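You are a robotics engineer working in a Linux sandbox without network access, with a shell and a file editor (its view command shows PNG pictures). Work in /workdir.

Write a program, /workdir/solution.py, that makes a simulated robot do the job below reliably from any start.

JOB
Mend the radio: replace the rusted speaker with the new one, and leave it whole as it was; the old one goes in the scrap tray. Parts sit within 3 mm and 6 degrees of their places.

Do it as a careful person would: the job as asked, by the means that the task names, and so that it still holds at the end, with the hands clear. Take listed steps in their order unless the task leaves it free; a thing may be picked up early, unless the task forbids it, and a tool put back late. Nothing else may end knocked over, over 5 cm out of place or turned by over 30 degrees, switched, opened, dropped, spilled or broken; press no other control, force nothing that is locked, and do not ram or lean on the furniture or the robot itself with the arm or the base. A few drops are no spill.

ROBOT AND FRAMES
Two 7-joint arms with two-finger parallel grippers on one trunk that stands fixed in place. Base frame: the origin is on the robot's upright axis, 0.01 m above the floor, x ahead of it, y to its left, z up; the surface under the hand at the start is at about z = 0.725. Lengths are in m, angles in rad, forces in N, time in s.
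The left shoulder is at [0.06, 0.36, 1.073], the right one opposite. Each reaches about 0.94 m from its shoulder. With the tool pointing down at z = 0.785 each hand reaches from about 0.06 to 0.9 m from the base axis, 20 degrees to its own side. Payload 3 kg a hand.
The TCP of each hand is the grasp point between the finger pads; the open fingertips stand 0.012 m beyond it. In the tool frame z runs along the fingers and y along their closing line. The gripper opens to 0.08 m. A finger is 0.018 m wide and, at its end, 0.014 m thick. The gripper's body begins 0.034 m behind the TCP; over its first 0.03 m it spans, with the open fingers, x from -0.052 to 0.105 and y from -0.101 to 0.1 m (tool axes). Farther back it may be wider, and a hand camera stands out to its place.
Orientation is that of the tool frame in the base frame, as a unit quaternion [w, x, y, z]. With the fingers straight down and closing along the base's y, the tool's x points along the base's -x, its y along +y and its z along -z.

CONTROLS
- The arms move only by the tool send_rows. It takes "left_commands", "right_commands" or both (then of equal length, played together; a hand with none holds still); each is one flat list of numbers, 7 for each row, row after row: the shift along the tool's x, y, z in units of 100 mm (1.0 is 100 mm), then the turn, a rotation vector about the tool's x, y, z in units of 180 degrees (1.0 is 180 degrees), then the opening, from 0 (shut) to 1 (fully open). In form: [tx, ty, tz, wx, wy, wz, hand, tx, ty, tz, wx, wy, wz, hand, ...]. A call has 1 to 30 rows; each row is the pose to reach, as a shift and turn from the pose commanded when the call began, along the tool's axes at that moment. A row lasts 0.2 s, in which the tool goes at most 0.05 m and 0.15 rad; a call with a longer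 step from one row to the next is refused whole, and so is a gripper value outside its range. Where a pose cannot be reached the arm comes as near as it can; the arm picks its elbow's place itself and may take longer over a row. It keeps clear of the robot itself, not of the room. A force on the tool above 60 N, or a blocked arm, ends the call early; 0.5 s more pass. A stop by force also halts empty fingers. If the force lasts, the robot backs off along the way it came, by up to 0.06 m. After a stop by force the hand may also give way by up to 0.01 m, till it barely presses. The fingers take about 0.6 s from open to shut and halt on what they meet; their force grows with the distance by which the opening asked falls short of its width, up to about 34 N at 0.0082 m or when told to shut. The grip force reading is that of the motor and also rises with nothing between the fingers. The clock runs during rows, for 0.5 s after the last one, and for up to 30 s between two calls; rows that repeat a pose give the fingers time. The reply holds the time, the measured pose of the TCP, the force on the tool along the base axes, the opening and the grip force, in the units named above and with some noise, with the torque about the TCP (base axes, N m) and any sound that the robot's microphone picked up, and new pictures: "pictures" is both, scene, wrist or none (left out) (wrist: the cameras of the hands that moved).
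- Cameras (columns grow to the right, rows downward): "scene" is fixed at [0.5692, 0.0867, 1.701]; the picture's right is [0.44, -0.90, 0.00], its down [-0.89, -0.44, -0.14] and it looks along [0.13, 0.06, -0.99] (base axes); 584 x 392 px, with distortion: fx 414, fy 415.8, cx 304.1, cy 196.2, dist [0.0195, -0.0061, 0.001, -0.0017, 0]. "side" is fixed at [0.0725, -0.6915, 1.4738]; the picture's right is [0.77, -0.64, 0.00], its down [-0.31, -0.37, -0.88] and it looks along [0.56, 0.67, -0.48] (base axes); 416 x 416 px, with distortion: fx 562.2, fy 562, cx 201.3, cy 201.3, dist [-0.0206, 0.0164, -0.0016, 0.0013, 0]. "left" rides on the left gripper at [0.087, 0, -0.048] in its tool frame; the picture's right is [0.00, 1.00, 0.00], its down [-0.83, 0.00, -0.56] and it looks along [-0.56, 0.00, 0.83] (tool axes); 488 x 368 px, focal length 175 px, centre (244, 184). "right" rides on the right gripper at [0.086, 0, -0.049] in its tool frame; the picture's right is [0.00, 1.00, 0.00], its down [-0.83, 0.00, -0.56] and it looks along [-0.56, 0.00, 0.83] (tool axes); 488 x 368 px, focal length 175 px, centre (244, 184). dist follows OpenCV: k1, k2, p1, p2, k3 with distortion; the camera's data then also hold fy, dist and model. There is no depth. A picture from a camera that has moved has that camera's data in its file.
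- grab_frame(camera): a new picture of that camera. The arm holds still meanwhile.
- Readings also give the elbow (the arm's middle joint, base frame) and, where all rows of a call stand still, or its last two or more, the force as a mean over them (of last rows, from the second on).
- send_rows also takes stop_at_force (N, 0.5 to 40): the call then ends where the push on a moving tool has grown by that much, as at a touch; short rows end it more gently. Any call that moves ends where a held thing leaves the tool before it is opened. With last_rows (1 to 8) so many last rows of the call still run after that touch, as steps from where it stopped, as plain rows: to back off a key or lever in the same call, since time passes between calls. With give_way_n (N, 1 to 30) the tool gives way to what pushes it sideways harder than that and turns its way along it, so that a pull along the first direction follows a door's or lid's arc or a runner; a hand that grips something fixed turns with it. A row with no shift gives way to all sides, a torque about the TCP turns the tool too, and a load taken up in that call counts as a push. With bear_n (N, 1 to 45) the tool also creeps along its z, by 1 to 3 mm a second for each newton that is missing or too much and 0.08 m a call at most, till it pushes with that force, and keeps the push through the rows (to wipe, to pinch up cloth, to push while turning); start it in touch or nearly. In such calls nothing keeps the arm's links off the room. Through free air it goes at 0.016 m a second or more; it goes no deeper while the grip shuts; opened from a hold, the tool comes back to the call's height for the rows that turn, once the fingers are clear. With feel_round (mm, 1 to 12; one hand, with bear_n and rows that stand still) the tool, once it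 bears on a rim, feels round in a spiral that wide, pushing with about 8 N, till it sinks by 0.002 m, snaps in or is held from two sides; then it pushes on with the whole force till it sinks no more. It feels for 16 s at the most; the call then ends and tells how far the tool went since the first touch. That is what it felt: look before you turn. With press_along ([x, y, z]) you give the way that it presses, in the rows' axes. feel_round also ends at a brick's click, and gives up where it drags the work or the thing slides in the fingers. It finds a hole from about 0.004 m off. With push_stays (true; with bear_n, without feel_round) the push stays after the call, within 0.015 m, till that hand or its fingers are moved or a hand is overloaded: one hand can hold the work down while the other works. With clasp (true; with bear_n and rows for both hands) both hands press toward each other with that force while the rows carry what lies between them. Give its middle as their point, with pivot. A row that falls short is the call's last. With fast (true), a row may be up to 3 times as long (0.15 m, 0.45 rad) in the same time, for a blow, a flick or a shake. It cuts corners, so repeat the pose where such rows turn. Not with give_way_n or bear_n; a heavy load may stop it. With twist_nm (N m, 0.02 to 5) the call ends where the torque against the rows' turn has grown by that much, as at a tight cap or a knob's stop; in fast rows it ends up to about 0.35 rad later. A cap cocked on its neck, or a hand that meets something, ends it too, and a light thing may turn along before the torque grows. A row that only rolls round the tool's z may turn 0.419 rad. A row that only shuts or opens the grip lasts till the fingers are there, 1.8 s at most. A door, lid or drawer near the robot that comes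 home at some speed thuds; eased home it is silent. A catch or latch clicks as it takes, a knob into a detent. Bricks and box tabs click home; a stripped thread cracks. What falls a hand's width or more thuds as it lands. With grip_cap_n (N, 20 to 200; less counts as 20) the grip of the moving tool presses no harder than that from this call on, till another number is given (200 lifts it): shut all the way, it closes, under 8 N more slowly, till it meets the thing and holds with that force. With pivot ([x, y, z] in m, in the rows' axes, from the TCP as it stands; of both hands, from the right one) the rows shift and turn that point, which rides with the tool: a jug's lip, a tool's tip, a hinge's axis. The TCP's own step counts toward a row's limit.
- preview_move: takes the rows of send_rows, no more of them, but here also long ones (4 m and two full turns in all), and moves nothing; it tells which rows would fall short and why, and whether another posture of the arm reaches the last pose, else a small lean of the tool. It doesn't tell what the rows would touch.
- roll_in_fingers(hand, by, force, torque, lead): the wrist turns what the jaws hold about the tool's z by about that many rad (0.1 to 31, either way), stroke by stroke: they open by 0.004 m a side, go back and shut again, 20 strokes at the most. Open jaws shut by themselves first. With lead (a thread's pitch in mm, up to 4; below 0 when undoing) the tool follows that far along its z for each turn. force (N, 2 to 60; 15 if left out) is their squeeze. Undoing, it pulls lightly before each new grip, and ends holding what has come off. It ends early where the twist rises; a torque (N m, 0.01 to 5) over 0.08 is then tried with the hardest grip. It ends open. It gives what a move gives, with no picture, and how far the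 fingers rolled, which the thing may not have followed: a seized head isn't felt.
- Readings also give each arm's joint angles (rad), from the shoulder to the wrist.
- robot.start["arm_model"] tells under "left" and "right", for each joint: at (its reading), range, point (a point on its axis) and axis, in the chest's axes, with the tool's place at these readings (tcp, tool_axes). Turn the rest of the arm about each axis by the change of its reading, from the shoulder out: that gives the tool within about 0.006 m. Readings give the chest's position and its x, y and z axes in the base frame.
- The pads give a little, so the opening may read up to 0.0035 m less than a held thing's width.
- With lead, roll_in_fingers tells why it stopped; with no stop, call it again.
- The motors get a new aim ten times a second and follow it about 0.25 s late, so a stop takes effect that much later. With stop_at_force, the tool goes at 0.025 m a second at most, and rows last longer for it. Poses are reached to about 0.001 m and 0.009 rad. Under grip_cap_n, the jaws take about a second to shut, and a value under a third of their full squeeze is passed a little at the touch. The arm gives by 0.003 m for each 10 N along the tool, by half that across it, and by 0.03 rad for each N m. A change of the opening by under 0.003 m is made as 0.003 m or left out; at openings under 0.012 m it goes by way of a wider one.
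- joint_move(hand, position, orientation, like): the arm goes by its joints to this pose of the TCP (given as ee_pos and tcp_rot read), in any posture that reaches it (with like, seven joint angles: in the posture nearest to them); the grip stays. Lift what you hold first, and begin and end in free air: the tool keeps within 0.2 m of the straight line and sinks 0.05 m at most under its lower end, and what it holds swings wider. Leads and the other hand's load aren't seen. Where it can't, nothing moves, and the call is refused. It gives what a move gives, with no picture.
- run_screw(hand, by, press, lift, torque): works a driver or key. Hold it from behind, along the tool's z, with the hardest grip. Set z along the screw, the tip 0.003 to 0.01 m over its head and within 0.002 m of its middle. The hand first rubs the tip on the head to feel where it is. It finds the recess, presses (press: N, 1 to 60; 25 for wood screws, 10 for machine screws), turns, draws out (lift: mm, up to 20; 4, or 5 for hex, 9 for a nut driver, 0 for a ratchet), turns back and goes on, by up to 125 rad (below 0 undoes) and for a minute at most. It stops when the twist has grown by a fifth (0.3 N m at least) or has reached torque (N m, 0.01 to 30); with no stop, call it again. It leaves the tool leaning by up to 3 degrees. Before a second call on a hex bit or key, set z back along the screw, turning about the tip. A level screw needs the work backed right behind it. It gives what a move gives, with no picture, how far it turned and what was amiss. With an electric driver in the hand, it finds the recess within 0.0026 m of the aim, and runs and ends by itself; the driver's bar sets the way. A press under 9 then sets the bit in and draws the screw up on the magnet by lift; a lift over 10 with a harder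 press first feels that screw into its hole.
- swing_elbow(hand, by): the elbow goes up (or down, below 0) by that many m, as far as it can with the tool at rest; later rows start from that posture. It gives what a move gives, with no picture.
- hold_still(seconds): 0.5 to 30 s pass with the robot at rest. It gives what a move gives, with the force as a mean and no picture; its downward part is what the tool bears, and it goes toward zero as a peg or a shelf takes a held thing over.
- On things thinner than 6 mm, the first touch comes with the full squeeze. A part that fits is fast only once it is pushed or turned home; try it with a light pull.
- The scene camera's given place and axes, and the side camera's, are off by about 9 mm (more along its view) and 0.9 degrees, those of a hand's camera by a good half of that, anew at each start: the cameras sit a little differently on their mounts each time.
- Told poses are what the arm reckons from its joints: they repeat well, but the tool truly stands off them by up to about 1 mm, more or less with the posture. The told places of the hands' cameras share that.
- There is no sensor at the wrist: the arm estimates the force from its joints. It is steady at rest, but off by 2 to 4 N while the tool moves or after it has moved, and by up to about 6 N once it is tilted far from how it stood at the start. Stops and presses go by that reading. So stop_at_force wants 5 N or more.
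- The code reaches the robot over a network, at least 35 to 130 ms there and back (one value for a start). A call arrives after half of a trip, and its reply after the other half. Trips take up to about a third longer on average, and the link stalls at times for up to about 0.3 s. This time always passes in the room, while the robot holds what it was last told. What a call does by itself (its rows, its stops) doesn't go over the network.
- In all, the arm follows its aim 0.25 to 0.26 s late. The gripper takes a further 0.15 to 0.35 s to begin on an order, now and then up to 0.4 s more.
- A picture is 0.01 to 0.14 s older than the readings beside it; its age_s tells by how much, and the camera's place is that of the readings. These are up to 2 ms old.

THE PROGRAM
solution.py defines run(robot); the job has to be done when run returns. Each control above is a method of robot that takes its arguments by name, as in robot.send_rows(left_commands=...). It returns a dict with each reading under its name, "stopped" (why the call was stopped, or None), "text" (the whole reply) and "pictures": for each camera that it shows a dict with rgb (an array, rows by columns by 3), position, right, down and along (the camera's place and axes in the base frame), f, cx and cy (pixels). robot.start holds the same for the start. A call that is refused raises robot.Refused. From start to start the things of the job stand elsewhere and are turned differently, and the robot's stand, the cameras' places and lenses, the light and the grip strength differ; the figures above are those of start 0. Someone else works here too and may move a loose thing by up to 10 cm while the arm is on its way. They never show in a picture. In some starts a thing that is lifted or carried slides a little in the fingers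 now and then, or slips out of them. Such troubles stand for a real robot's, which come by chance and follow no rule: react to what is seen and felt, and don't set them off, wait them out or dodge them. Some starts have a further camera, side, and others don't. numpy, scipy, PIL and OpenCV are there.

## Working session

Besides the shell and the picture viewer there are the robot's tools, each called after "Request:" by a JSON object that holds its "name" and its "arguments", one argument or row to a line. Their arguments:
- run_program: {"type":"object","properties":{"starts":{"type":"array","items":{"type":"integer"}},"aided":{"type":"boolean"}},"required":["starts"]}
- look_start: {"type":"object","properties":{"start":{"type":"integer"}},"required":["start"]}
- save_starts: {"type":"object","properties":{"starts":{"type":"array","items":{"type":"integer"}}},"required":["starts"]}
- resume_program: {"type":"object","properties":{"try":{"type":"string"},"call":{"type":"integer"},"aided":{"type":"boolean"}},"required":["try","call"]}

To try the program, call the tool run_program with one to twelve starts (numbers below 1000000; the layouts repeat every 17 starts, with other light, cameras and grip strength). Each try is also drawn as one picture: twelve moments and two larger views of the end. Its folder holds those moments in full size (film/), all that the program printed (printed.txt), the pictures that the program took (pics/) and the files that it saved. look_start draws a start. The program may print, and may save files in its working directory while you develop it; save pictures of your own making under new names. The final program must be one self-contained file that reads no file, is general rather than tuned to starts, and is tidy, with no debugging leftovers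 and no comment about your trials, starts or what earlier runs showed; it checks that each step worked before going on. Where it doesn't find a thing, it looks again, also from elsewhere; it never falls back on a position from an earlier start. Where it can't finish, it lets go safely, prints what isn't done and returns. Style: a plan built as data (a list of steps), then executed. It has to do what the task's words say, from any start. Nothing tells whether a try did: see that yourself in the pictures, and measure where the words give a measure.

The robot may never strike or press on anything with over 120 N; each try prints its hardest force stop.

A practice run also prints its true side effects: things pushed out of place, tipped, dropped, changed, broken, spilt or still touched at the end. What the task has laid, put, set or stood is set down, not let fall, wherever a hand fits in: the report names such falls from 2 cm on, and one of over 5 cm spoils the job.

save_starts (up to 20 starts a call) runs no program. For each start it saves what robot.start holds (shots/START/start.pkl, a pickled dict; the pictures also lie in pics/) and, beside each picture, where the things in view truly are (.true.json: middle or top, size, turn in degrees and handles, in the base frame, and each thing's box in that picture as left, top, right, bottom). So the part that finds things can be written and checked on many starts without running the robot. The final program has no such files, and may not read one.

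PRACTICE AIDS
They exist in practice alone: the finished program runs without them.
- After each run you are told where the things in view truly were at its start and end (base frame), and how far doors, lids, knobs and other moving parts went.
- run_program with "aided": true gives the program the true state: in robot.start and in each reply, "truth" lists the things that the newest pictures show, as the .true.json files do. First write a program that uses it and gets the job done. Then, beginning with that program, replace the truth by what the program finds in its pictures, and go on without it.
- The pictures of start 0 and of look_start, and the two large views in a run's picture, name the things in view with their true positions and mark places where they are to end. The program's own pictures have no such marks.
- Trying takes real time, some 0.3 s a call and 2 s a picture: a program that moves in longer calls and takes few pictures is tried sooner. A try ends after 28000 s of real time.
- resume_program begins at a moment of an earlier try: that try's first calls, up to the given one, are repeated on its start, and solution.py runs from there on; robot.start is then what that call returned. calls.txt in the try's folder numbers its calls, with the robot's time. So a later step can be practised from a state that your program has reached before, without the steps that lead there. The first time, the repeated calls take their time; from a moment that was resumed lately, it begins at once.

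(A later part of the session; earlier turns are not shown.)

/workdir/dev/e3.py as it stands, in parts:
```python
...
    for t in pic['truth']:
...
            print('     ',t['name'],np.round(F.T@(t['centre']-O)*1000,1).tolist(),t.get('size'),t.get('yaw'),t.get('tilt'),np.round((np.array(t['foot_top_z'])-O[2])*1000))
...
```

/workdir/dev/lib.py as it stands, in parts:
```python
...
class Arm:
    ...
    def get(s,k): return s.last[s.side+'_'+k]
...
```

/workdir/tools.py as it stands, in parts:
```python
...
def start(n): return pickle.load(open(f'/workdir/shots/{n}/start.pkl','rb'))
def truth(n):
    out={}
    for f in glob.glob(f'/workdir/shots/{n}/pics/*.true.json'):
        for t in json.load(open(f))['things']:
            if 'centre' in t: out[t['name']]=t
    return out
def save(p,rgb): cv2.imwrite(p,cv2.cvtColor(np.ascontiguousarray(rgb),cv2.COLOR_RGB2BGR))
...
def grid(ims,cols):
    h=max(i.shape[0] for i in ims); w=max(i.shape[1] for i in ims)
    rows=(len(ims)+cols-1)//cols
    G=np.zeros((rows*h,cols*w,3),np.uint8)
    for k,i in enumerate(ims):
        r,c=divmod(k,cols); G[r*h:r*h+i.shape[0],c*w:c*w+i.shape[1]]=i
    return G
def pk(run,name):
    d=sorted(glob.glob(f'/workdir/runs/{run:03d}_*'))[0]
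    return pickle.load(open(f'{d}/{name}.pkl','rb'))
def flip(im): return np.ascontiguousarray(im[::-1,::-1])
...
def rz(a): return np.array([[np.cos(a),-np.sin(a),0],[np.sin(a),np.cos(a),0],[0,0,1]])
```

Request:
{"name": "resume_program", "arguments": {
  "try": "017_start5",
  "call": 234,
  "aided": true
}}

```text
start 5: the program ran to its end; ended at 402 s after 88 calls; force stops 0; side effects: mend case was pushed out of place; picture: runs/021_start5/film.png
truly, at the start (base frame, m): new speaker middle [0.68, -0.02, 0.74], turned -125.0 degrees; radio chassis middle [0.784, 0.223, 0.783], turned -93.0 degrees; flat battery pack middle [0.783, 0.198, 0.785], turned -93.0 degrees; belt clip middle [0.785, 0.258, 0.799], turned -93.0 degrees; scrap tray top [0.693, 0.447, 0.737], turned -93.0 degrees; scrap tray middle [0.693, 0.447, 0.744], turned -93.0 degrees; radio housing middle [0.785, 0.276, 0.771], turned -93.0 degrees; log book middle [0.588, -0.259, 0.742], turned -89.0 degrees
truly, at the end (base frame, m): new speaker middle [0.68, -0.02, 0.74], turned -125.0 degrees; speaker retainer middle [0.695, 0.449, 0.742], turned -92.0 degrees; circuit board middle [0.724, 0.719, 0.738], turned -92.0 degrees; shield can middle [0.597, 0.384, 0.739], turned -92.0 degrees; radio chassis middle [0.626, 0.604, 0.743], turned -93.0 degrees; flat battery pack middle [0.597, -0.033, 0.742], turned -93.0 degrees; belt clip middle [0.782, 0.548, 0.739], turned -92.0 degrees; rusted speaker middle [0.608, 0.453, 0.74], turned -92.0 degrees; scrap tray top [0.693, 0.447, 0.737], turned -93.0 degrees; radio housing middle [0.638, 0.203, 0.763], turned -92.0 degrees; log book middle [0.588, -0.259, 0.742], turned -89.0 degrees; radio service leaflet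 middle [0.976, 0.146, 0.861], turned -81.0 degrees; yellow t-shirt middle [0.771, -0.396, 0.738], its own corners (two of the hem, then the upper outer ends) [[0.994, -0.127, 0.735], [0.972, -0.624, 0.735], [0.631, -0.758, 0.736], [0.932, -0.106, 0.736]], the middle of its top edge [0.901, -0.49, 0.739], 61% lying open
dict_keys(['stopped', 'text', 'taken'])
down t=294.9 pos [0.6347 0.1196 0.7538] err [ 0.5 -0.1 -0.7] rerr [ 0.23  0.22 -0.15] F [0.6 1.2 1. ] T [-0.11, -0.04, 0.0] w 0.0323 gf 0.0
grip t=296.3 pos [0.6347 0.1194 0.7539] err [ 0.5 -0.3 -0.6] rerr [ 0.23  0.22 -0.15] F [0.5 0.9 1.2] T [-0.08, -0.07, -0.02] w 0.0214 gf 23.0
(0, 0, 0) at [0.1 0.1 9. ] end [ 0.3  0.3 -0.1] yaw 0.11 F [ 0.  -0.6  3.2] in
(1, 0, 0) at [1.2 0.3 9.5] end [ 1.1 -0.   0. ] yaw 0.11 F [ 1.1 -0.4  2.2] in
(-1, 0, 0) at [-0.9  0.5  8.7] end [-1.3  0.1 -0.1] yaw -0.46 F [-0.6  0.2  2.8] in
(0, 1, 0) at [0.6 0.5 8.7] end [0.4 0.7 0. ] yaw 0.00 F [0.7 0.1 3.3] in
(0, -1, 0) at [-0.6 -1.3  8.5] end [ 0.1 -1.7 -0.3] yaw 0.00 F [0.7 0.1 2.6] in
(2, 0, 0) at [ 2.2 -0.   8.6] end [ 1.9 -0.3  1.2] yaw 0.00 F [ 0.6 -0.9  0.2] BLOCKED
(-2, 0, 0) at [-2.3 -0.   8.7] end [-1.  -0.1  2.8] yaw 0.00 F [-1.3  0.1  0.9] BLOCKED
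(3, 0, 0) at [3.  0.3 9.4] end [ 3.4 -0.5  0.6] yaw -0.00 F [-0.8 -0.4  4. ] in
set t=365.4 pos [0.6092 0.4527 0.7506] err [0. 0. 0.] rerr [-0.  0. -0.] F [ 0.2 -1.2  0.4] T [0.04, 0.0, 0.06] w 0.0214 gf 22.6
      speaker retainer [45.8, 300.7, 9.0] [0.041, 0.041, 0.01] -92.0 0 [ 4. 14.]
      rusted speaker [-41.3, 300.8, 7.0] [0.041, 0.041, 0.013] -92.0 0 [ 0. 13.]
      radio housing [0.1, 52.4, 30.0] [0.25, 0.067, 0.059] -92.0 0 [ 0. 59.]
      speaker retainer [85.8, 0.7, 9.0] [0.041, 0.041, 0.01] -92.0 0 [ 4. 14.]
      rusted speaker [-1.3, 0.8, 7.0] [0.041, 0.041, 0.013] -92.0 0 [ 0. 13.]
      radio housing [40.1, -247.6, 30.0] [0.25, 0.067, 0.059] -92.0 0 [ 0. 59.]
      speaker retainer [0.0, 0.0, 5.0] [0.041, 0.041, 0.01] -92.0 0 [ 0. 10.]
      rusted speaker [-87.1, 0.0, 3.0] [0.041, 0.041, 0.013] -92.0 0 [-4.  9.]
      radio housing [-45.8, -248.3, 26.0] [0.25, 0.067, 0.059] -92.0 0 [-4. 55.]
  TEXT ['left hand out of reach, approached as far as the arm can: row 6 (row 6: the arm is stretched; short by 0.006 m and 0.14 rad)']
  SHORT [-0.02844827 -0.00605427  0.00072099]
      speaker retainer [-6.3, 469.2, 9.0] [0.041, 0.041, 0.01] -92.0 0 [ 4. 14.]
      rusted speaker [-93.4, 469.2, 7.0] [0.041, 0.041, 0.013] -92.0 0 [ 0. 13.]
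      radio housing [-52.1, 220.9, 30.0] [0.25, 0.067, 0.059] -92.0 0 [ 0. 59.]
```

```bash
cd /workdir; ls; ls dev tmp | head -80; cat tools.py; cat mk.sh
```

```text
dev
mk.sh
pics
runs
shots
solution.py
start0
tmp
tools.py
dev:
e1.py
e2.py
e3.py
e3a.py
e3b.py
e3c.py
e3d.py
e3e.py
e3f.py
e3g.py
e3h.py
lib.py

tmp:
a.png
import pickle, json, numpy as np, cv2, glob
def start(n): return pickle.load(open(f'/workdir/shots/{n}/start.pkl','rb'))
def truth(n):
    out={}
    for f in glob.glob(f'/workdir/shots/{n}/pics/*.true.json'):
        for t in json.load(open(f))['things']:
            if 'centre' in t: out[t['name']]=t
    return out
def save(p,rgb): cv2.imwrite(p,cv2.cvtColor(np.ascontiguousarray(rgb),cv2.COLOR_RGB2BGR))
def load(p): return cv2.cvtColor(cv2.imread(p),cv2.COLOR_BGR2RGB)
def up(im,k): return cv2.resize(im,None,fx=k,fy=k,interpolation=cv2.INTER_CUBIC)
def grid(ims,cols):
    h=max(i.shape[0] for i in ims); w=max(i.shape[1] for i in ims)
    rows=(len(ims)+cols-1)//cols
    G=np.zeros((rows*h,cols*w,3),np.uint8)
    for k,i in enumerate(ims):
        r,c=divmod(k,cols); G[r*h:r*h+i.shape[0],c*w:c*w+i.shape[1]]=i
    return G
def pk(run,name):
    d=sorted(glob.glob(f'/workdir/runs/{run:03d}_*'))[0]
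    return pickle.load(open(f'{d}/{name}.pkl','rb'))
def flip(im): return np.ascontiguousarray(im[::-1,::-1])
def proj(pic,P):
    P=np.asarray(P,float)-pic['position']
    z=P@pic['along']; x=P@pic['right']/z; y=P@pic['down']/z
    if 'dist' in pic:
        k1,k2,p1,p2,k3=pic['dist']; r2=x*x+y*y; g=1+k1*r2+k2*r2*r2+k3*r2**3
        x,y=x*g+2*p1*x*y+p2*(r2+2*x*x),y*g+p1*(r2+2*y*y)+2*p2*x*y
    return np.stack([pic['cx']+pic['f']*x,pic['cy']+pic.get('fy',pic['f'])*y],-1)
def rz(a): return np.array([[np.cos(a),-np.sin(a),0],[np.sin(a),np.cos(a),0],[0,0,1]])
#!/bin/bash
cat "$@" > /workdir/solution.py
```

```bash
cd /workdir; cat dev/lib.py; cat dev/e3.py; cat shots/5/pics/*scene*.true.json | head -150
```

```text
import json, pickle
import numpy as np, cv2
from scipy.spatial.transform import Rotation as Rot

def quat_to_R(q): return Rot.from_quat([q[1],q[2],q[3],q[0]]).as_matrix()
def R_to_quat(R):
    q=Rot.from_matrix(R).as_quat(); return [q[3],q[0],q[1],q[2]]
def Rz(a): return Rot.from_rotvec([0,0,a]).as_matrix()
def Ry(a): return Rot.from_rotvec([0,a,0]).as_matrix()
def Rx(a): return Rot.from_rotvec([a,0,0]).as_matrix()
DOWN=np.diag([-1.,1.,-1.])
rad=np.radians
CNT=[0]
class Arm:
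    def __init__(s,robot,side):
        s.r=robot; s.side=side; s.last=robot.start
        s.p=np.array(robot.start[side+'_ee_pos'],float); s.R=quat_to_R(robot.start[side+'_tcp_rot'])
        s.g=min(1.0,robot.start[side+'_grip_width']/0.08)
        if robot.start[side+'_gripper_force']>5: s.g=0
    def get(s,k): return s.last[s.side+'_'+k]
    @property
    def pos(s): return np.array(s.get('ee_pos'))
    @property
    def rot(s): return quat_to_R(s.get('tcp_rot'))
    @property
    def force(s): return np.array(s.get('wrist_force'))
    @property
    def width(s): return s.get('grip_width')
    def rows(s,poses):
        out=[]
        for p,R,g in poses:
            out+=list(s.R.T@(p-s.p)*10)+list(Rot.from_matrix(s.R.T@R).as_rotvec()/np.pi)+[float(np.clip(g,0,1))]
        return [float(x) for x in out]
    def send(s,poses,**kw):
        for i in range(0,len(poses),30):
            ch=poses[i:i+30]
            s.last=s.r.send_rows(**{s.side+'_commands':s.rows(ch)},**kw)
            if s.last['stopped']:
                s.p=s.pos; s.R=ch[-1][1] if kw.get('stop_at_force') else s.rot; s.g=ch[-1][2]
                print('  STOP',s.last['stopped']) if 'as much as was asked;' not in s.last['stopped'] else 0
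                return s.last
            s.p,s.R,s.g=ch[-1]
            extra=[l for l in s.last['text'].split('\n') if not l.startswith(('time','left_','right_','chest','left joints','right joints','stops so far'))]
            if extra: print('  TEXT',extra)
            if np.linalg.norm(s.pos-s.p)>0.012 and np.linalg.norm(s.force)<8:
                print('  SHORT',s.pos-s.p); s.p=s.pos; s.R=s.rot
        return s.last
    def path(s,way,step=0.045,turn=0.14):
        poses=[];p0,R0,g0=s.p,s.R,s.g
        for w in way:
            p=np.array(w[0],float) if w[0] is not None else p0; R=w[1] if len(w)>1 and w[1] is not None else R0; g=w[2] if len(w)>2 and w[2] is not None else g0
            rv=Rot.from_matrix(R0.T@R).as_rotvec()
            n=int(max(1,np.ceil(np.linalg.norm(p-p0)/step),np.ceil(np.linalg.norm(rv)/turn)))
            for k in range(1,n+1):
                poses.append((p0+(p-p0)*k/n,R0@Rot.from_rotvec(rv*k/n).as_matrix(),g))
            p0,R0,g0=p,R,g
        return poses
    def go(s,p=None,R=None,g=None,step=0.045,hold=0,**kw):
        ps=s.path([(p,R,g)],step); ps+= [ps[-1]]*hold
        return s.send(ps,**kw)
    def grip(s,w,**kw): return s.send([(s.p,s.R,w/0.08)]*2,**kw)
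    def snap(s,name,cam=None):
        cam=cam or s.side
        r=s.r.grab_frame(camera=cam); pic=dict(r['pictures'][cam])
        pic['tcp']=s.pos; pic['R']=s.rot; pic['truth']=r.get('truth'); pic['width']=s.width
        pickle.dump(pic,open(f'{name}.pkl','wb'))
        return pic
    def say(s,t=''):
        print(t,'t=%.1f'%s.last['time'],'pos',np.round(s.pos,4),'err',np.round((s.pos-s.p)*1000,1),'rerr',np.round(np.degrees(Rot.from_matrix(s.rot@s.R.T).as_rotvec()),2),'F',s.force,'T',s.get('ft_torque'),'w',s.width,'gf',s.get('gripper_force'))
CAM=np.array([0.087,0,-0.048]); CAMT=np.arctan2(0.5613,0.8277)
def look_pose(target,dist,yaw,elev):
    """tool pose whose camera looks at target from dist, heading yaw, elev below horizontal"""
    R=Rz(yaw)@Ry(elev-(np.pi/2-CAMT))@DOWN
    along=R@np.array([-np.sin(CAMT),0,np.cos(CAMT)])
    return np.array(target)-dist*along-R@CAM,R
def thing(truth,name):
    if isinstance(truth,dict): truth=truth.get('things',truth)
    for t in truth:
        if t['name']==name and 'centre' in t: return t
O=np.array([0.784,0.223,0.733]); YAW=rad(-2.6); F=Rz(YAW)
def W(x,y,z): return O+F@np.array([x,y,z])
def TR(yaw=0,lean=0): return Rz(YAW+rad(yaw))@Ry(-rad(lean))@DOWN
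def tr(pic,skip=('radio chassis','circuit board','shield can','new speaker','belt clip','flat battery pack','log book','scrap tray','radio service leaflet')):
    for t in pic['truth']:
        if t['name'] not in skip and 'foot_top_z' in t:
            print('     ',t['name'],np.round(F.T@(t['centre']-O)*1000,1).tolist(),t.get('size'),t.get('yaw'),t.get('tilt'),np.round((np.array(t['foot_top_z'])-O[2])*1000))
def views(L,name,y=0.01,z=0.04):
    for k,(d,yw,el) in enumerate([(0.14,-90,60),(0.15,0,88),(0.14,0,56)]):
        p,R=look_pose(W(0,y,z),d,YAW+rad(yw),rad(el)); L.go(p,R,1,hold=1); pic=L.snap(f'{name}{k}')
    tr(pic)
def pull(L,Rr,n=12,d=0.001):
    for k in range(n):
        L.go(L.p+[0,0,d]); print('   pull',k,'dz %.1f'%((L.pos-L.p)[2]*1000),'FL',L.force,'FR',L.last['right_wrist_force'],'w',L.width)
def park(L,name,xy,z,opening):
    L.go(W(*xy,0.12)); L.go(W(*xy,z+0.015),hold=1); L.snap(name+'_held')
    L.go(W(*xy,z-0.004),step=0.002,stop_at_force=6); L.say('set')
    L.grip(opening); L.go(W(*xy,0.06),hold=1); L.snap(name+'_parked'); L.go(W(*xy,0.13))
SHIFT=np.array([-0.15,-0.08,0])
def trial(L,name,x,y,ztip,yaw,opening,n=4):
    R=TR(yaw); z=ztip+0.012
    L.go(W(x,y,0.10),R,opening/0.08,hold=1)
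    L.go(W(x,y,z),stop_at_force=8); L.say(name+' down'); L.snap(name+'_pre')
    L.grip(0); L.say('grip'); L.snap(name+'_grip')
    pull(L,None,n,0.002); pic=L.snap(name+'_up'); tr(pic)
    return thing(pic['truth'],'radio housing')['centre'][2]-O[2]<0.0315
def press(A,x,y,z,yaw,lean,opening,n=35):
    A.go(W(x,y,z+0.05),TR(yaw,lean),opening/0.08); A.go(W(x,y,z+0.022),hold=1)
    A.go(W(x,y,z+0.008),step=0.003,stop_at_force=8); A.say('touch')
    A.go(A.p-[0,0,0.015],step=0.003); A.say('press')
def unpress(A):
    A.go(A.p+[0,0,0.06],step=0.01)
def settle(A,p,R,n=5,tol=0.00015,verbose=False):
    for k in range(n):
        e=p-A.pos; er=Rot.from_matrix(R@A.rot.T).as_rotvec()
        if verbose: print('    e',np.round(e*1000,1),np.round(np.degrees(er),2))
        if np.linalg.norm(e[:2])<tol and abs(er[2])<0.002: break
        A.go(A.p+e*[.6,.6,0.3],Rot.from_rotvec(er).as_matrix()@A.R)
def probe(L,up,offs,depth,name='p'):
    p0=L.pos; R0=L.rot
    L.go(p0+[0,0,up+0.004],step=0.005)
    for k,(dx,dy,da) in enumerate(offs):
        q=p0+F@[dx/1000,dy/1000,up+0.001]; R=Rz(rad(da))@R0
        L.go(q+[0,0,0.002],R); L.go(q,R); settle(L,q,R,n=3,tol=0.0004)
        a=F.T@(L.pos-p0)*1000
        r=L.go(L.p-[0,0,depth+0.001],step=0.001,stop_at_force=8)
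        print((dx,dy,da),'at',np.round(a,1),'end',np.round(F.T@(L.pos-p0)*1000,1),'yaw %.2f'%np.degrees(Rot.from_matrix(L.rot@R0.T).as_rotvec()[2]),'F',L.force,'BLOCKED' if r['stopped'] else 'in')
        L.go(L.p+[0,0,q[2]+0.003-L.pos[2]],step=0.004)
def push(A,n,d=0.001):
    for k in range(n):
        A.go(A.p-[0,0,d]); print('   push',k,'z %.1f'%((A.pos-O)[2]*1000),'F',A.force)
        if 'click' in A.last['text'] or A.force[2]>40: break
{"time_s": 0.0, "things": [{"name": "new speaker", "centre": [0.68, -0.02, 0.74], "size": [0.041, 0.041, 0.013], "yaw": -125.0, "tilt": 0, "foot_top_z": [0.733, 0.746], "box": [360, 136, 380, 155]}, {"name": "radio chassis", "centre": [0.784, 0.223, 0.783], "size": [0.137, 0.058, 0.02], "yaw": -93.0, "tilt": 0, "foot_top_z": [0.773, 0.793], "box": [225, 190, 293, 247]}, {"name": "flat battery pack", "centre": [0.783, 0.198, 0.785], "size": [0.087, 0.057, 0.017], "yaw": -93.0, "tilt": 0, "foot_top_z": [0.776, 0.793], "box": [241, 170, 293, 225]}, {"name": "belt clip", "centre": [0.785, 0.258, 0.799], "size": [0.112, 0.026, 0.012], "yaw": -93.0, "tilt": 0, "foot_top_z": [0.793, 0.806], "box": [223, 195, 271, 250]}, {"name": "scrap tray", "top": [0.693, 0.447, 0.737], "size": [0.113, 0.085], "yaw": -93.0}, {"name": "scrap tray", "centre": [0.693, 0.447, 0.744], "size": [0.119, 0.091, 0.022], "yaw": -93.0, "tilt": 0, "foot_top_z": [0.733, 0.755], "box": [193, 299, 269, 381]}, {"name": "radio housing", "centre": [0.785, 0.276, 0.771], "size": [0.25, 0.067, 0.059], "yaw": -93.0, "tilt": 0, "foot_top_z": [0.741, 0.8], "box": [191, 188, 295, 283]}, {"name": "log book", "centre": [0.588, -0.259, 0.742], "size": [0.072, 0.048, 0.018], "yaw": -89.0, "tilt": 0, "foot_top_z": [0.733, 0.751], "box": [447, 57, 485, 98]}]}
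```

```bash
cd /workdir; ls runs runs/021*; python3 -c "
from tools import *
ims=[flip(pk(21,n)['rgb']) for n in ['spk_over','spk_held','spk_parked','H0','H1','H2','I1','J1','K1']]
save('tmp/a.png',grid(ims,3))
"
```

```text
runs:
002_start5
003_start5
004_start5
005_start5
006_start5
007_start5
008_start5
009_start5
010_start5
011_start5
012_start5
013_start5
014_start5
015_start5
016_start5
017_start5
018_start5
019_start5
020_start5
021_start5

runs/021_start5:
H0.pkl
H1.pkl
H2.pkl
I0.pkl
I1.pkl
I2.pkl
J0.pkl
J1.pkl
J2.pkl
K0.pkl
K1.pkl
K2.pkl
calls.txt
film
film.png
pics
printed.txt
solution.py
spk_held.pkl
spk_over.pkl
spk_parked.pkl
```

View /workdir/tmp/a.png

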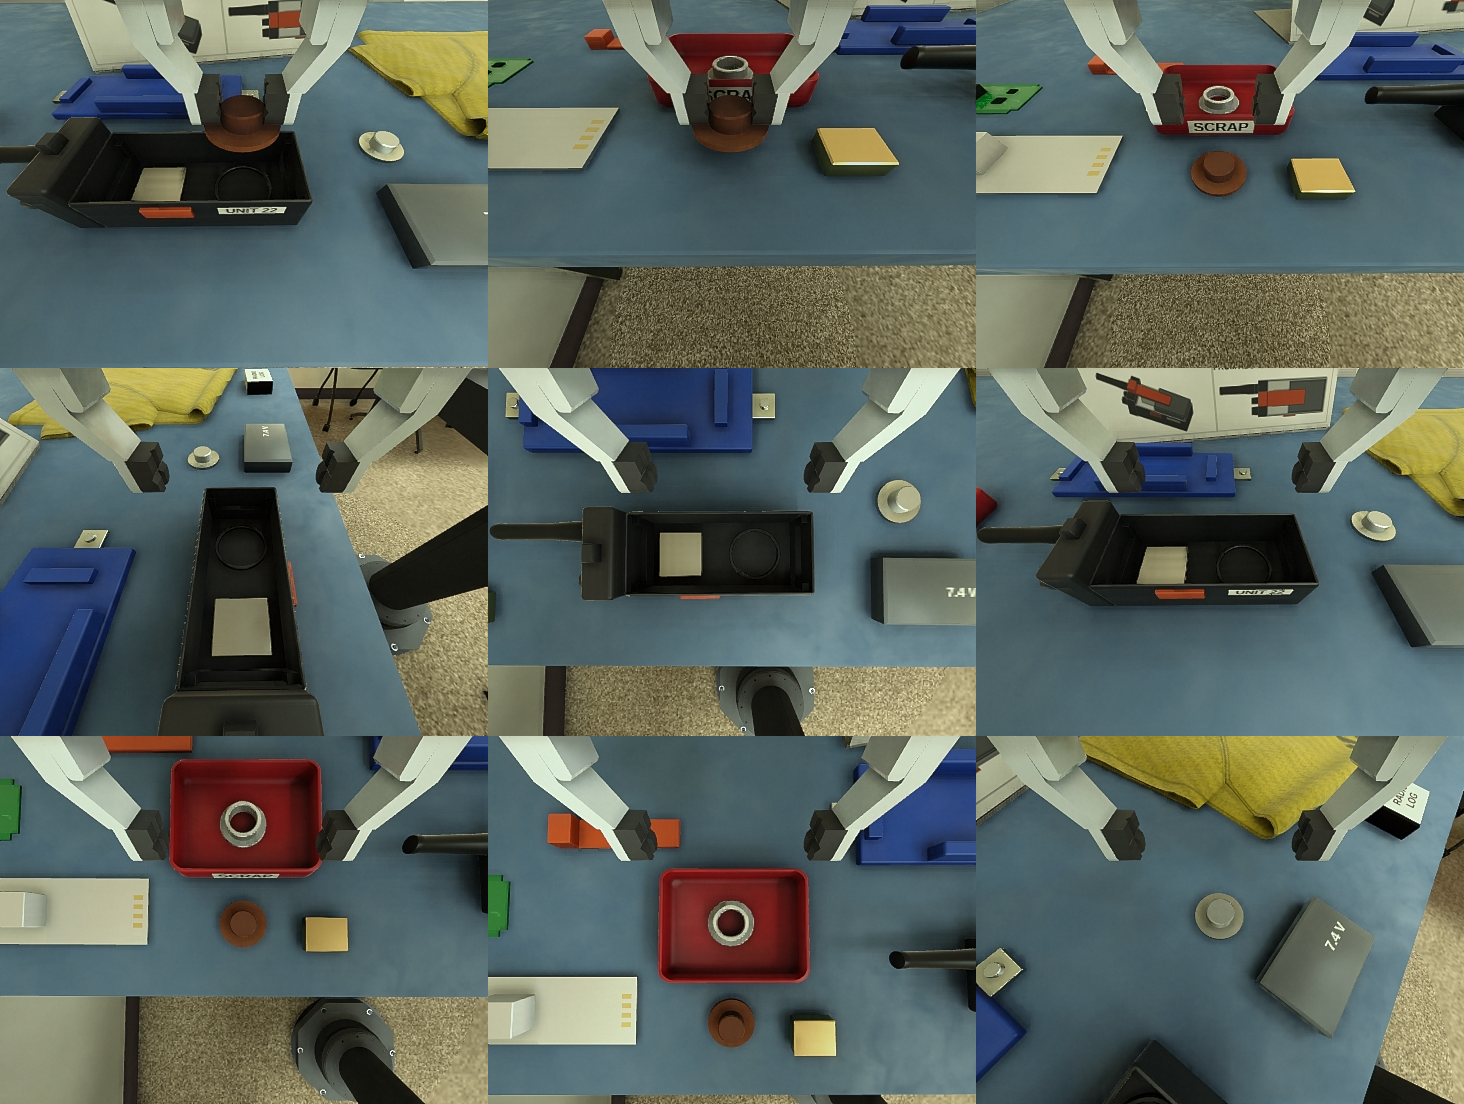

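View /workdir/start0/pics/000_scene.png

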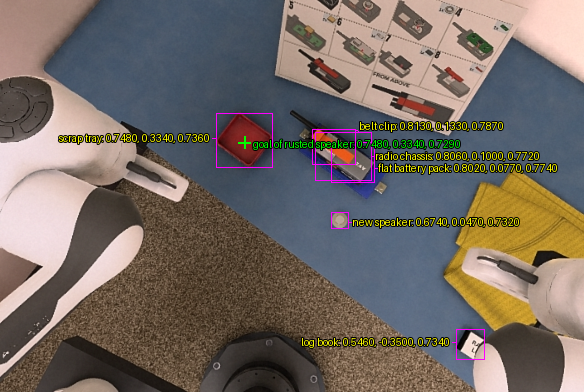

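Request:
{"name": "save_starts", "arguments": {
  "starts": [17,18,19,20,21,22,23,24,25,26,27,28,29,30,31,32,33,39,56,73]
}}

```text
shots/17: start.pkl, pics/000_scene.true.json, pics/000_right.true.json, pics/000_left.true.json, pics/000_side.true.json
shots/18: start.pkl, pics/000_scene.true.json, pics/000_right.true.json, pics/000_left.true.json, pics/000_side.true.json
shots/19: start.pkl, pics/000_scene.true.json, pics/000_right.true.json, pics/000_left.true.json, pics/000_side.true.json
shots/20: start.pkl, pics/000_scene.true.json, pics/000_right.true.json, pics/000_left.true.json, pics/000_side.true.json
shots/21: start.pkl, pics/000_scene.true.json, pics/000_right.true.json, pics/000_left.true.json, pics/000_side.true.json
shots/22: start.pkl, pics/000_scene.true.json, pics/000_right.true.json, pics/000_left.true.json, pics/000_side.true.json
shots/23: start.pkl, pics/000_scene.true.json, pics/000_right.true.json, pics/000_left.true.json, pics/000_side.true.json
shots/24: start.pkl, pics/000_scene.true.json, pics/000_right.true.json, pics/000_left.true.json, pics/000_side.true.json
shots/25: start.pkl, pics/000_scene.true.json, pics/000_right.true.json, pics/000_left.true.json, pics/000_side.true.json
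shots/26: start.pkl, pics/000_scene.true.json, pics/000_right.true.json, pics/000_left.true.json, pics/000_side.true.json
shots/27: start.pkl, pics/000_scene.true.json, pics/000_right.true.json, pics/000_left.true.json, pics/000_side.true.json
shots/28: start.pkl, pics/000_scene.true.json, pics/000_right.true.json, pics/000_left.true.json, pics/000_side.true.json
shots/29: start.pkl, pics/000_scene.true.json, pics/000_right.true.json, pics/000_left.true.json, pics/000_side.true.json
shots/30: start.pkl, pics/000_scene.true.json, pics/000_right.true.json, pics/000_left.true.json, pics/000_side.true.json
shots/31: start.pkl, pics/000_scene.true.json, pics/000_right.true.json, pics/000_left.true.json, pics/000_side.true.json
shots/32: start.pkl, pics/000_scene.true.json, pics/000_right.true.json, pics/000_left.true.json, pics/000_side.true.json
shots/33: start.pkl, pics/000_scene.true.json, pics/000_right.true.json, pics/000_left.true.json, pics/000_side.true.json
shots/39: start.pkl, pics/000_scene.true.json, pics/000_right.true.json, pics/000_left.true.json, pics/000_side.true.json
shots/56: start.pkl, pics/000_scene.true.json, pics/000_right.true.json, pics/000_left.true.json, pics/000_side.true.json
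shots/73: start.pkl, pics/000_scene.true.json, pics/000_right.true.json, pics/000_left.true.json, pics/000_side.true.json
```

```bash
cd /workdir; python3 -c "
from tools import *
ims=[flip(pk(3,'v%d'%n)['rgb']) for n in range(8)]
save('tmp/a.png',grid(ims,3))
"
```

```text
(no output)
```

```bash
cd /workdir; python3 -c "
from tools import *
for n in sorted(list(range(34))+[39,56,73],key=lambda n:(n%17,n)):
    t=truth(n); s=start(n)
    c=t.get('radio chassis') or t['radio housing']; sp=t.get('new speaker'); h=t['radio housing']; tr=t['scrap tray']
    print(n,c['centre'],c['yaw']+90,h['size'],'spk',sp and (sp['centre'],sp['size'][0],sp['tilt']),'tray',tr['centre'][:2],tr['size'],[k for k in t if k not in('radio chassis','radio housing','new speaker','scrap tray','belt clip','flat battery pack','log book','radio service leaflet')])
"
```

```text
Traceback (most recent call last):
  File "<string>", line 5, in <module>
    c=t.get('radio chassis') or t['radio housing']; sp=t.get('new speaker'); h=t['radio housing']; tr=t['scrap tray']
                                                                               ~^^^^^^^^^^^^^^^^^
KeyError: 'radio housing'
```

View /workdir/tmp/a.png

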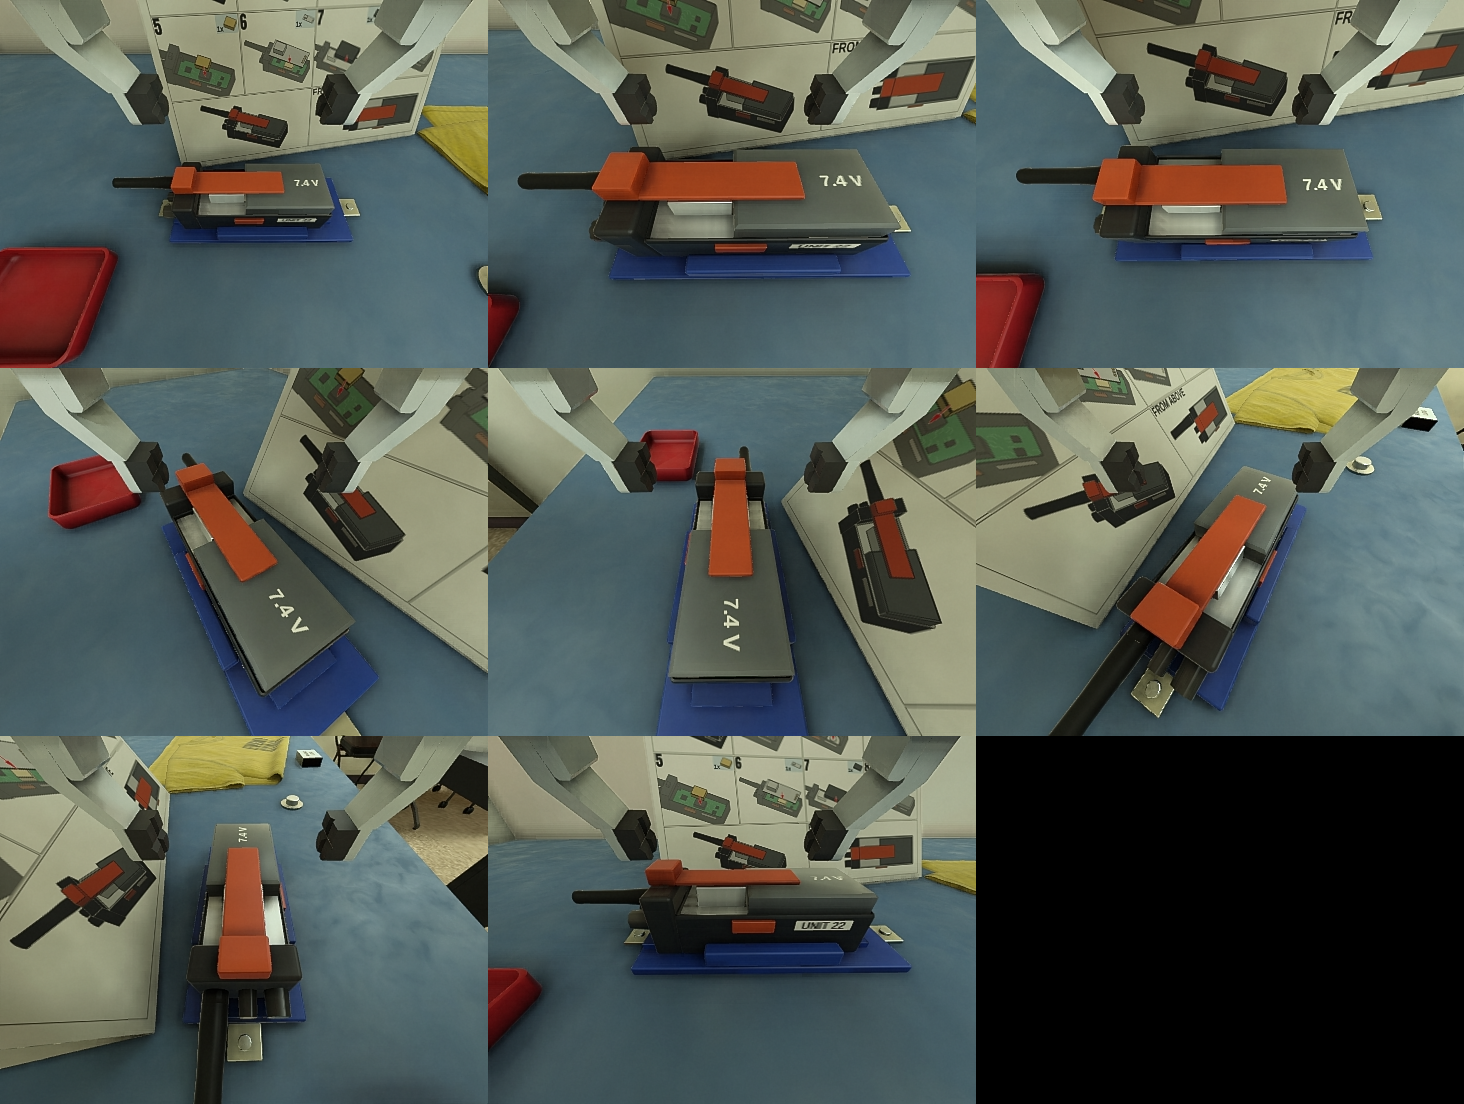

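```bash
cd /workdir; python3 -c "
from tools import *
for n in sorted(list(range(34))+[39,56,73],key=lambda n:(n%17,n)):
    t=truth(n); s=start(n)
    c=t.get('radio chassis') or t['flat battery pack']; sp=t.get('new speaker'); h=t['belt clip']; tr=t['scrap tray']
    print(n,c['centre'],c['yaw']+90,h['size'][0],'spk',sp and (sp['centre'],sp['size'][0],sp['tilt']),'tray',tr['centre'][:2],tr['size'],np.round(s['left_ee_pos'],2).tolist(),np.round(s['right_ee_pos'],2).tolist())
"
```

```text
0 [0.806, 0.1, 0.772] -10.0 0.104 spk ([0.674, 0.047, 0.732], 0.038, 0) tray [0.748, 0.334] [0.104, 0.093, 0.021] [0.57, 0.39, 1.05] [0.66, -0.22, 1.09]
17 [0.806, 0.1, 0.772] -10.0 0.104 spk ([0.674, 0.047, 0.732], 0.038, 0) tray [0.748, 0.334] [0.104, 0.093, 0.021] [0.5, 0.27, 1.05] [0.48, -0.08, 1.03]
1 [0.81, 0.151, 0.775] -6.0 0.102 spk ([0.667, 0.008, 0.735], 0.037, 0) tray [0.733, 0.38] [0.109, 0.091, 0.023] [0.44, 0.28, 1.01] [0.63, -0.17, 1.08]
18 [0.81, 0.152, 0.775] -6.0 0.102 spk ([0.667, 0.008, 0.735], 0.037, 0) tray [0.732, 0.38] [0.109, 0.091, 0.023] [0.56, 0.34, 1.08] [0.51, -0.11, 1.02]
2 [0.807, 0.122, 0.784] -9.0 0.108 spk ([0.824, -0.044, 0.743], 0.039, 0) tray [0.742, 0.355] [0.114, 0.089, 0.022] [0.62, 0.33, 1.03] [0.51, -0.12, 1.01]
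19 [0.807, 0.122, 0.784] -9.0 0.108 spk ([0.824, -0.044, 0.743], 0.039, 0) tray [0.742, 0.355] [0.114, 0.089, 0.022] [0.49, 0.36, 1.0] [0.41, -0.06, 1.08]
3 [0.815, 0.115, 0.776] -8.0 0.11 spk ([0.706, -0.091, 0.734], 0.04, 0) tray [0.748, 0.347] [0.117, 0.086, 0.022] [0.51, 0.29, 1.03] [0.53, -0.11, 1.02]
20 [0.815, 0.115, 0.776] -8.0 0.11 spk ([0.706, -0.091, 0.734], 0.04, 0) tray [0.748, 0.347] [0.117, 0.086, 0.022] [0.45, 0.34, 1.03] [0.51, -0.13, 1.04]
4 [0.808, 0.168, 0.793] -6.0 0.113 spk ([0.659, 0.029, 0.749], 0.041, 0) tray [0.73, 0.397] [0.113, 0.083, 0.024] [0.53, 0.38, 1.01] [0.55, -0.13, 1.02]
21 [0.808, 0.168, 0.793] -6.0 0.113 spk ([0.659, 0.029, 0.749], 0.041, 0) tray [0.73, 0.397] [0.113, 0.083, 0.024] [0.43, 0.35, 1.03] [0.56, -0.1, 1.08]
5 [0.784, 0.223, 0.783] -3.0 0.112 spk ([0.68, -0.02, 0.74], 0.041, 0) tray [0.693, 0.447] [0.119, 0.091, 0.022] [0.47, 0.37, 1.01] [0.48, -0.02, 1.08]Traceback (most recent call last):
  File "<string>", line 5, in <module>
    c=t.get('radio chassis') or t['flat battery pack']; sp=t.get('new speaker'); h=t['belt clip']; tr=t['scrap tray']
                                                                                                      ~^^^^^^^^^^^^^^
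KeyError: 'scrap tray'
```

```bash
cd /workdir; python3 -c "
from tools import *
for n in range(17):
    t={}
    for m in (n,n+17): t.update(truth(m))
    c=t.get('radio chassis'); sp=t.get('new speaker'); h=t['belt clip']; tr=t['scrap tray']
    a=np.radians(c['yaw']+90); r=rz(a).T@(np.array(sp['centre'])-c['centre']); lb=t.get('log book')
    print(n,c['centre'],c['yaw']+90,'s %.3f'%(h['size'][0]/.112),'spk',sp['centre'],np.round(r[:2],3),sp['tilt'],'dL %.3f dR %.3f'%(np.hypot(sp['centre'][0]-.06,sp['centre'][1]-.36),np.hypot(sp['centre'][0]-.06,sp['centre'][1]+.36)), 'log',lb and np.round((rz(a).T@(np.array(lb['centre'])-c['centre']))[:2],2))
ims=[flip(start(n)['pictures']['left']['rgb'])[::2,::2] for n in range(34)]
save('tmp/a.png',grid(ims,6))
"
```

```text
0 [0.806, 0.1, 0.772] -10.0 s 0.929 spk [0.674, 0.047, 0.732] [-0.121 -0.075] 0 dL 0.689 dR 0.737 log [-0.18 -0.49]
1 [0.81, 0.152, 0.775] -6.0 s 0.911 spk [0.667, 0.008, 0.735] [-0.127 -0.158] 0 dL 0.702 dR 0.710 log [-0.17 -0.49]
2 [0.807, 0.122, 0.784] -9.0 s 0.964 spk [0.824, -0.044, 0.743] [ 0.043 -0.161] 0 dL 0.864 dR 0.827 log [-0.17 -0.49]
3 [0.815, 0.115, 0.776] -8.0 s 0.982 spk [0.706, -0.091, 0.734] [-0.079 -0.219] 0 dL 0.788 dR 0.700 log [-0.18 -0.49]
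4 [0.808, 0.168, 0.793] -6.0 s 1.009 spk [0.659, 0.029, 0.749] [-0.134 -0.154] 0 dL 0.684 dR 0.714 log [-0.17 -0.49]
5 [0.784, 0.223, 0.783] -2.0 s 1.000 spk [0.68, -0.02, 0.74] [-0.095 -0.246] 0 dL 0.727 dR 0.707 log [-0.18 -0.49]
6 [0.81, 0.239, 0.778] -1.0 s 0.982 spk [0.673, 0.032, 0.736] [-0.133 -0.209] 0 dL 0.695 dR 0.728 log [-0.17 -0.49]
7 [0.812, 0.209, 0.792] -2.0 s 1.036 spk [0.752, -0.012, 0.747] [-0.052 -0.223] 0 dL 0.786 dR 0.775 log [-0.18 -0.49]
8 [0.792, 0.16, 0.793] -7.0 s 0.991 spk [0.626, -0.054, 0.75] [-0.139 -0.233] 0 dL 0.701 dR 0.643 log [-0.17 -0.49]
9 [0.816, 0.146, 0.79] -8.0 s 0.973 spk [0.715, -0.094, 0.747] [-0.067 -0.252] 0 dL 0.797 dR 0.707 log [-0.17 -0.49]
10 [0.79, 0.221, 0.772] -3.0 s 0.938 spk [0.637, 0.04, 0.731] [-0.143 -0.189] 0 dL 0.660 dR 0.702 log [-0.17 -0.49]
11 [0.788, 0.271, 0.789] 2.0 s 0.991 spk [0.766, 0.021, 0.747] [-0.031 -0.249] 0 dL 0.783 dR 0.802 log [-0.18 -0.49]
12 [0.79, 0.207, 0.787] -2.0 s 1.054 spk [0.651, 0.037, 0.742] [-0.133 -0.175] 0 dL 0.674 dR 0.712 log [-0.17 -0.49]
13 [0.822, 0.173, 0.782] -6.0 s 1.036 spk [0.861, -0.049, 0.738] [ 0.062 -0.217] 0 dL 0.899 dR 0.859 log [-0.18 -0.49]
14 [0.786, 0.219, 0.795] -2.0 s 1.045 spk [0.641, 0.07, 0.75] [-0.14  -0.154] 0 dL 0.649 dR 0.723 log [-0.18 -0.49]
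15 [0.815, 0.149, 0.781] -6.0 s 0.938 spk [0.735, -0.079, 0.741] [-0.056 -0.235] 0 dL 0.805 dR 0.731 log [-0.18 -0.49]
16 [0.774, 0.254, 0.784] 1.0 s 1.027 spk [0.709, 0.021, 0.74] [-0.069 -0.232] 0 dL 0.732 dR 0.753 log [-0.18 -0.49]
```

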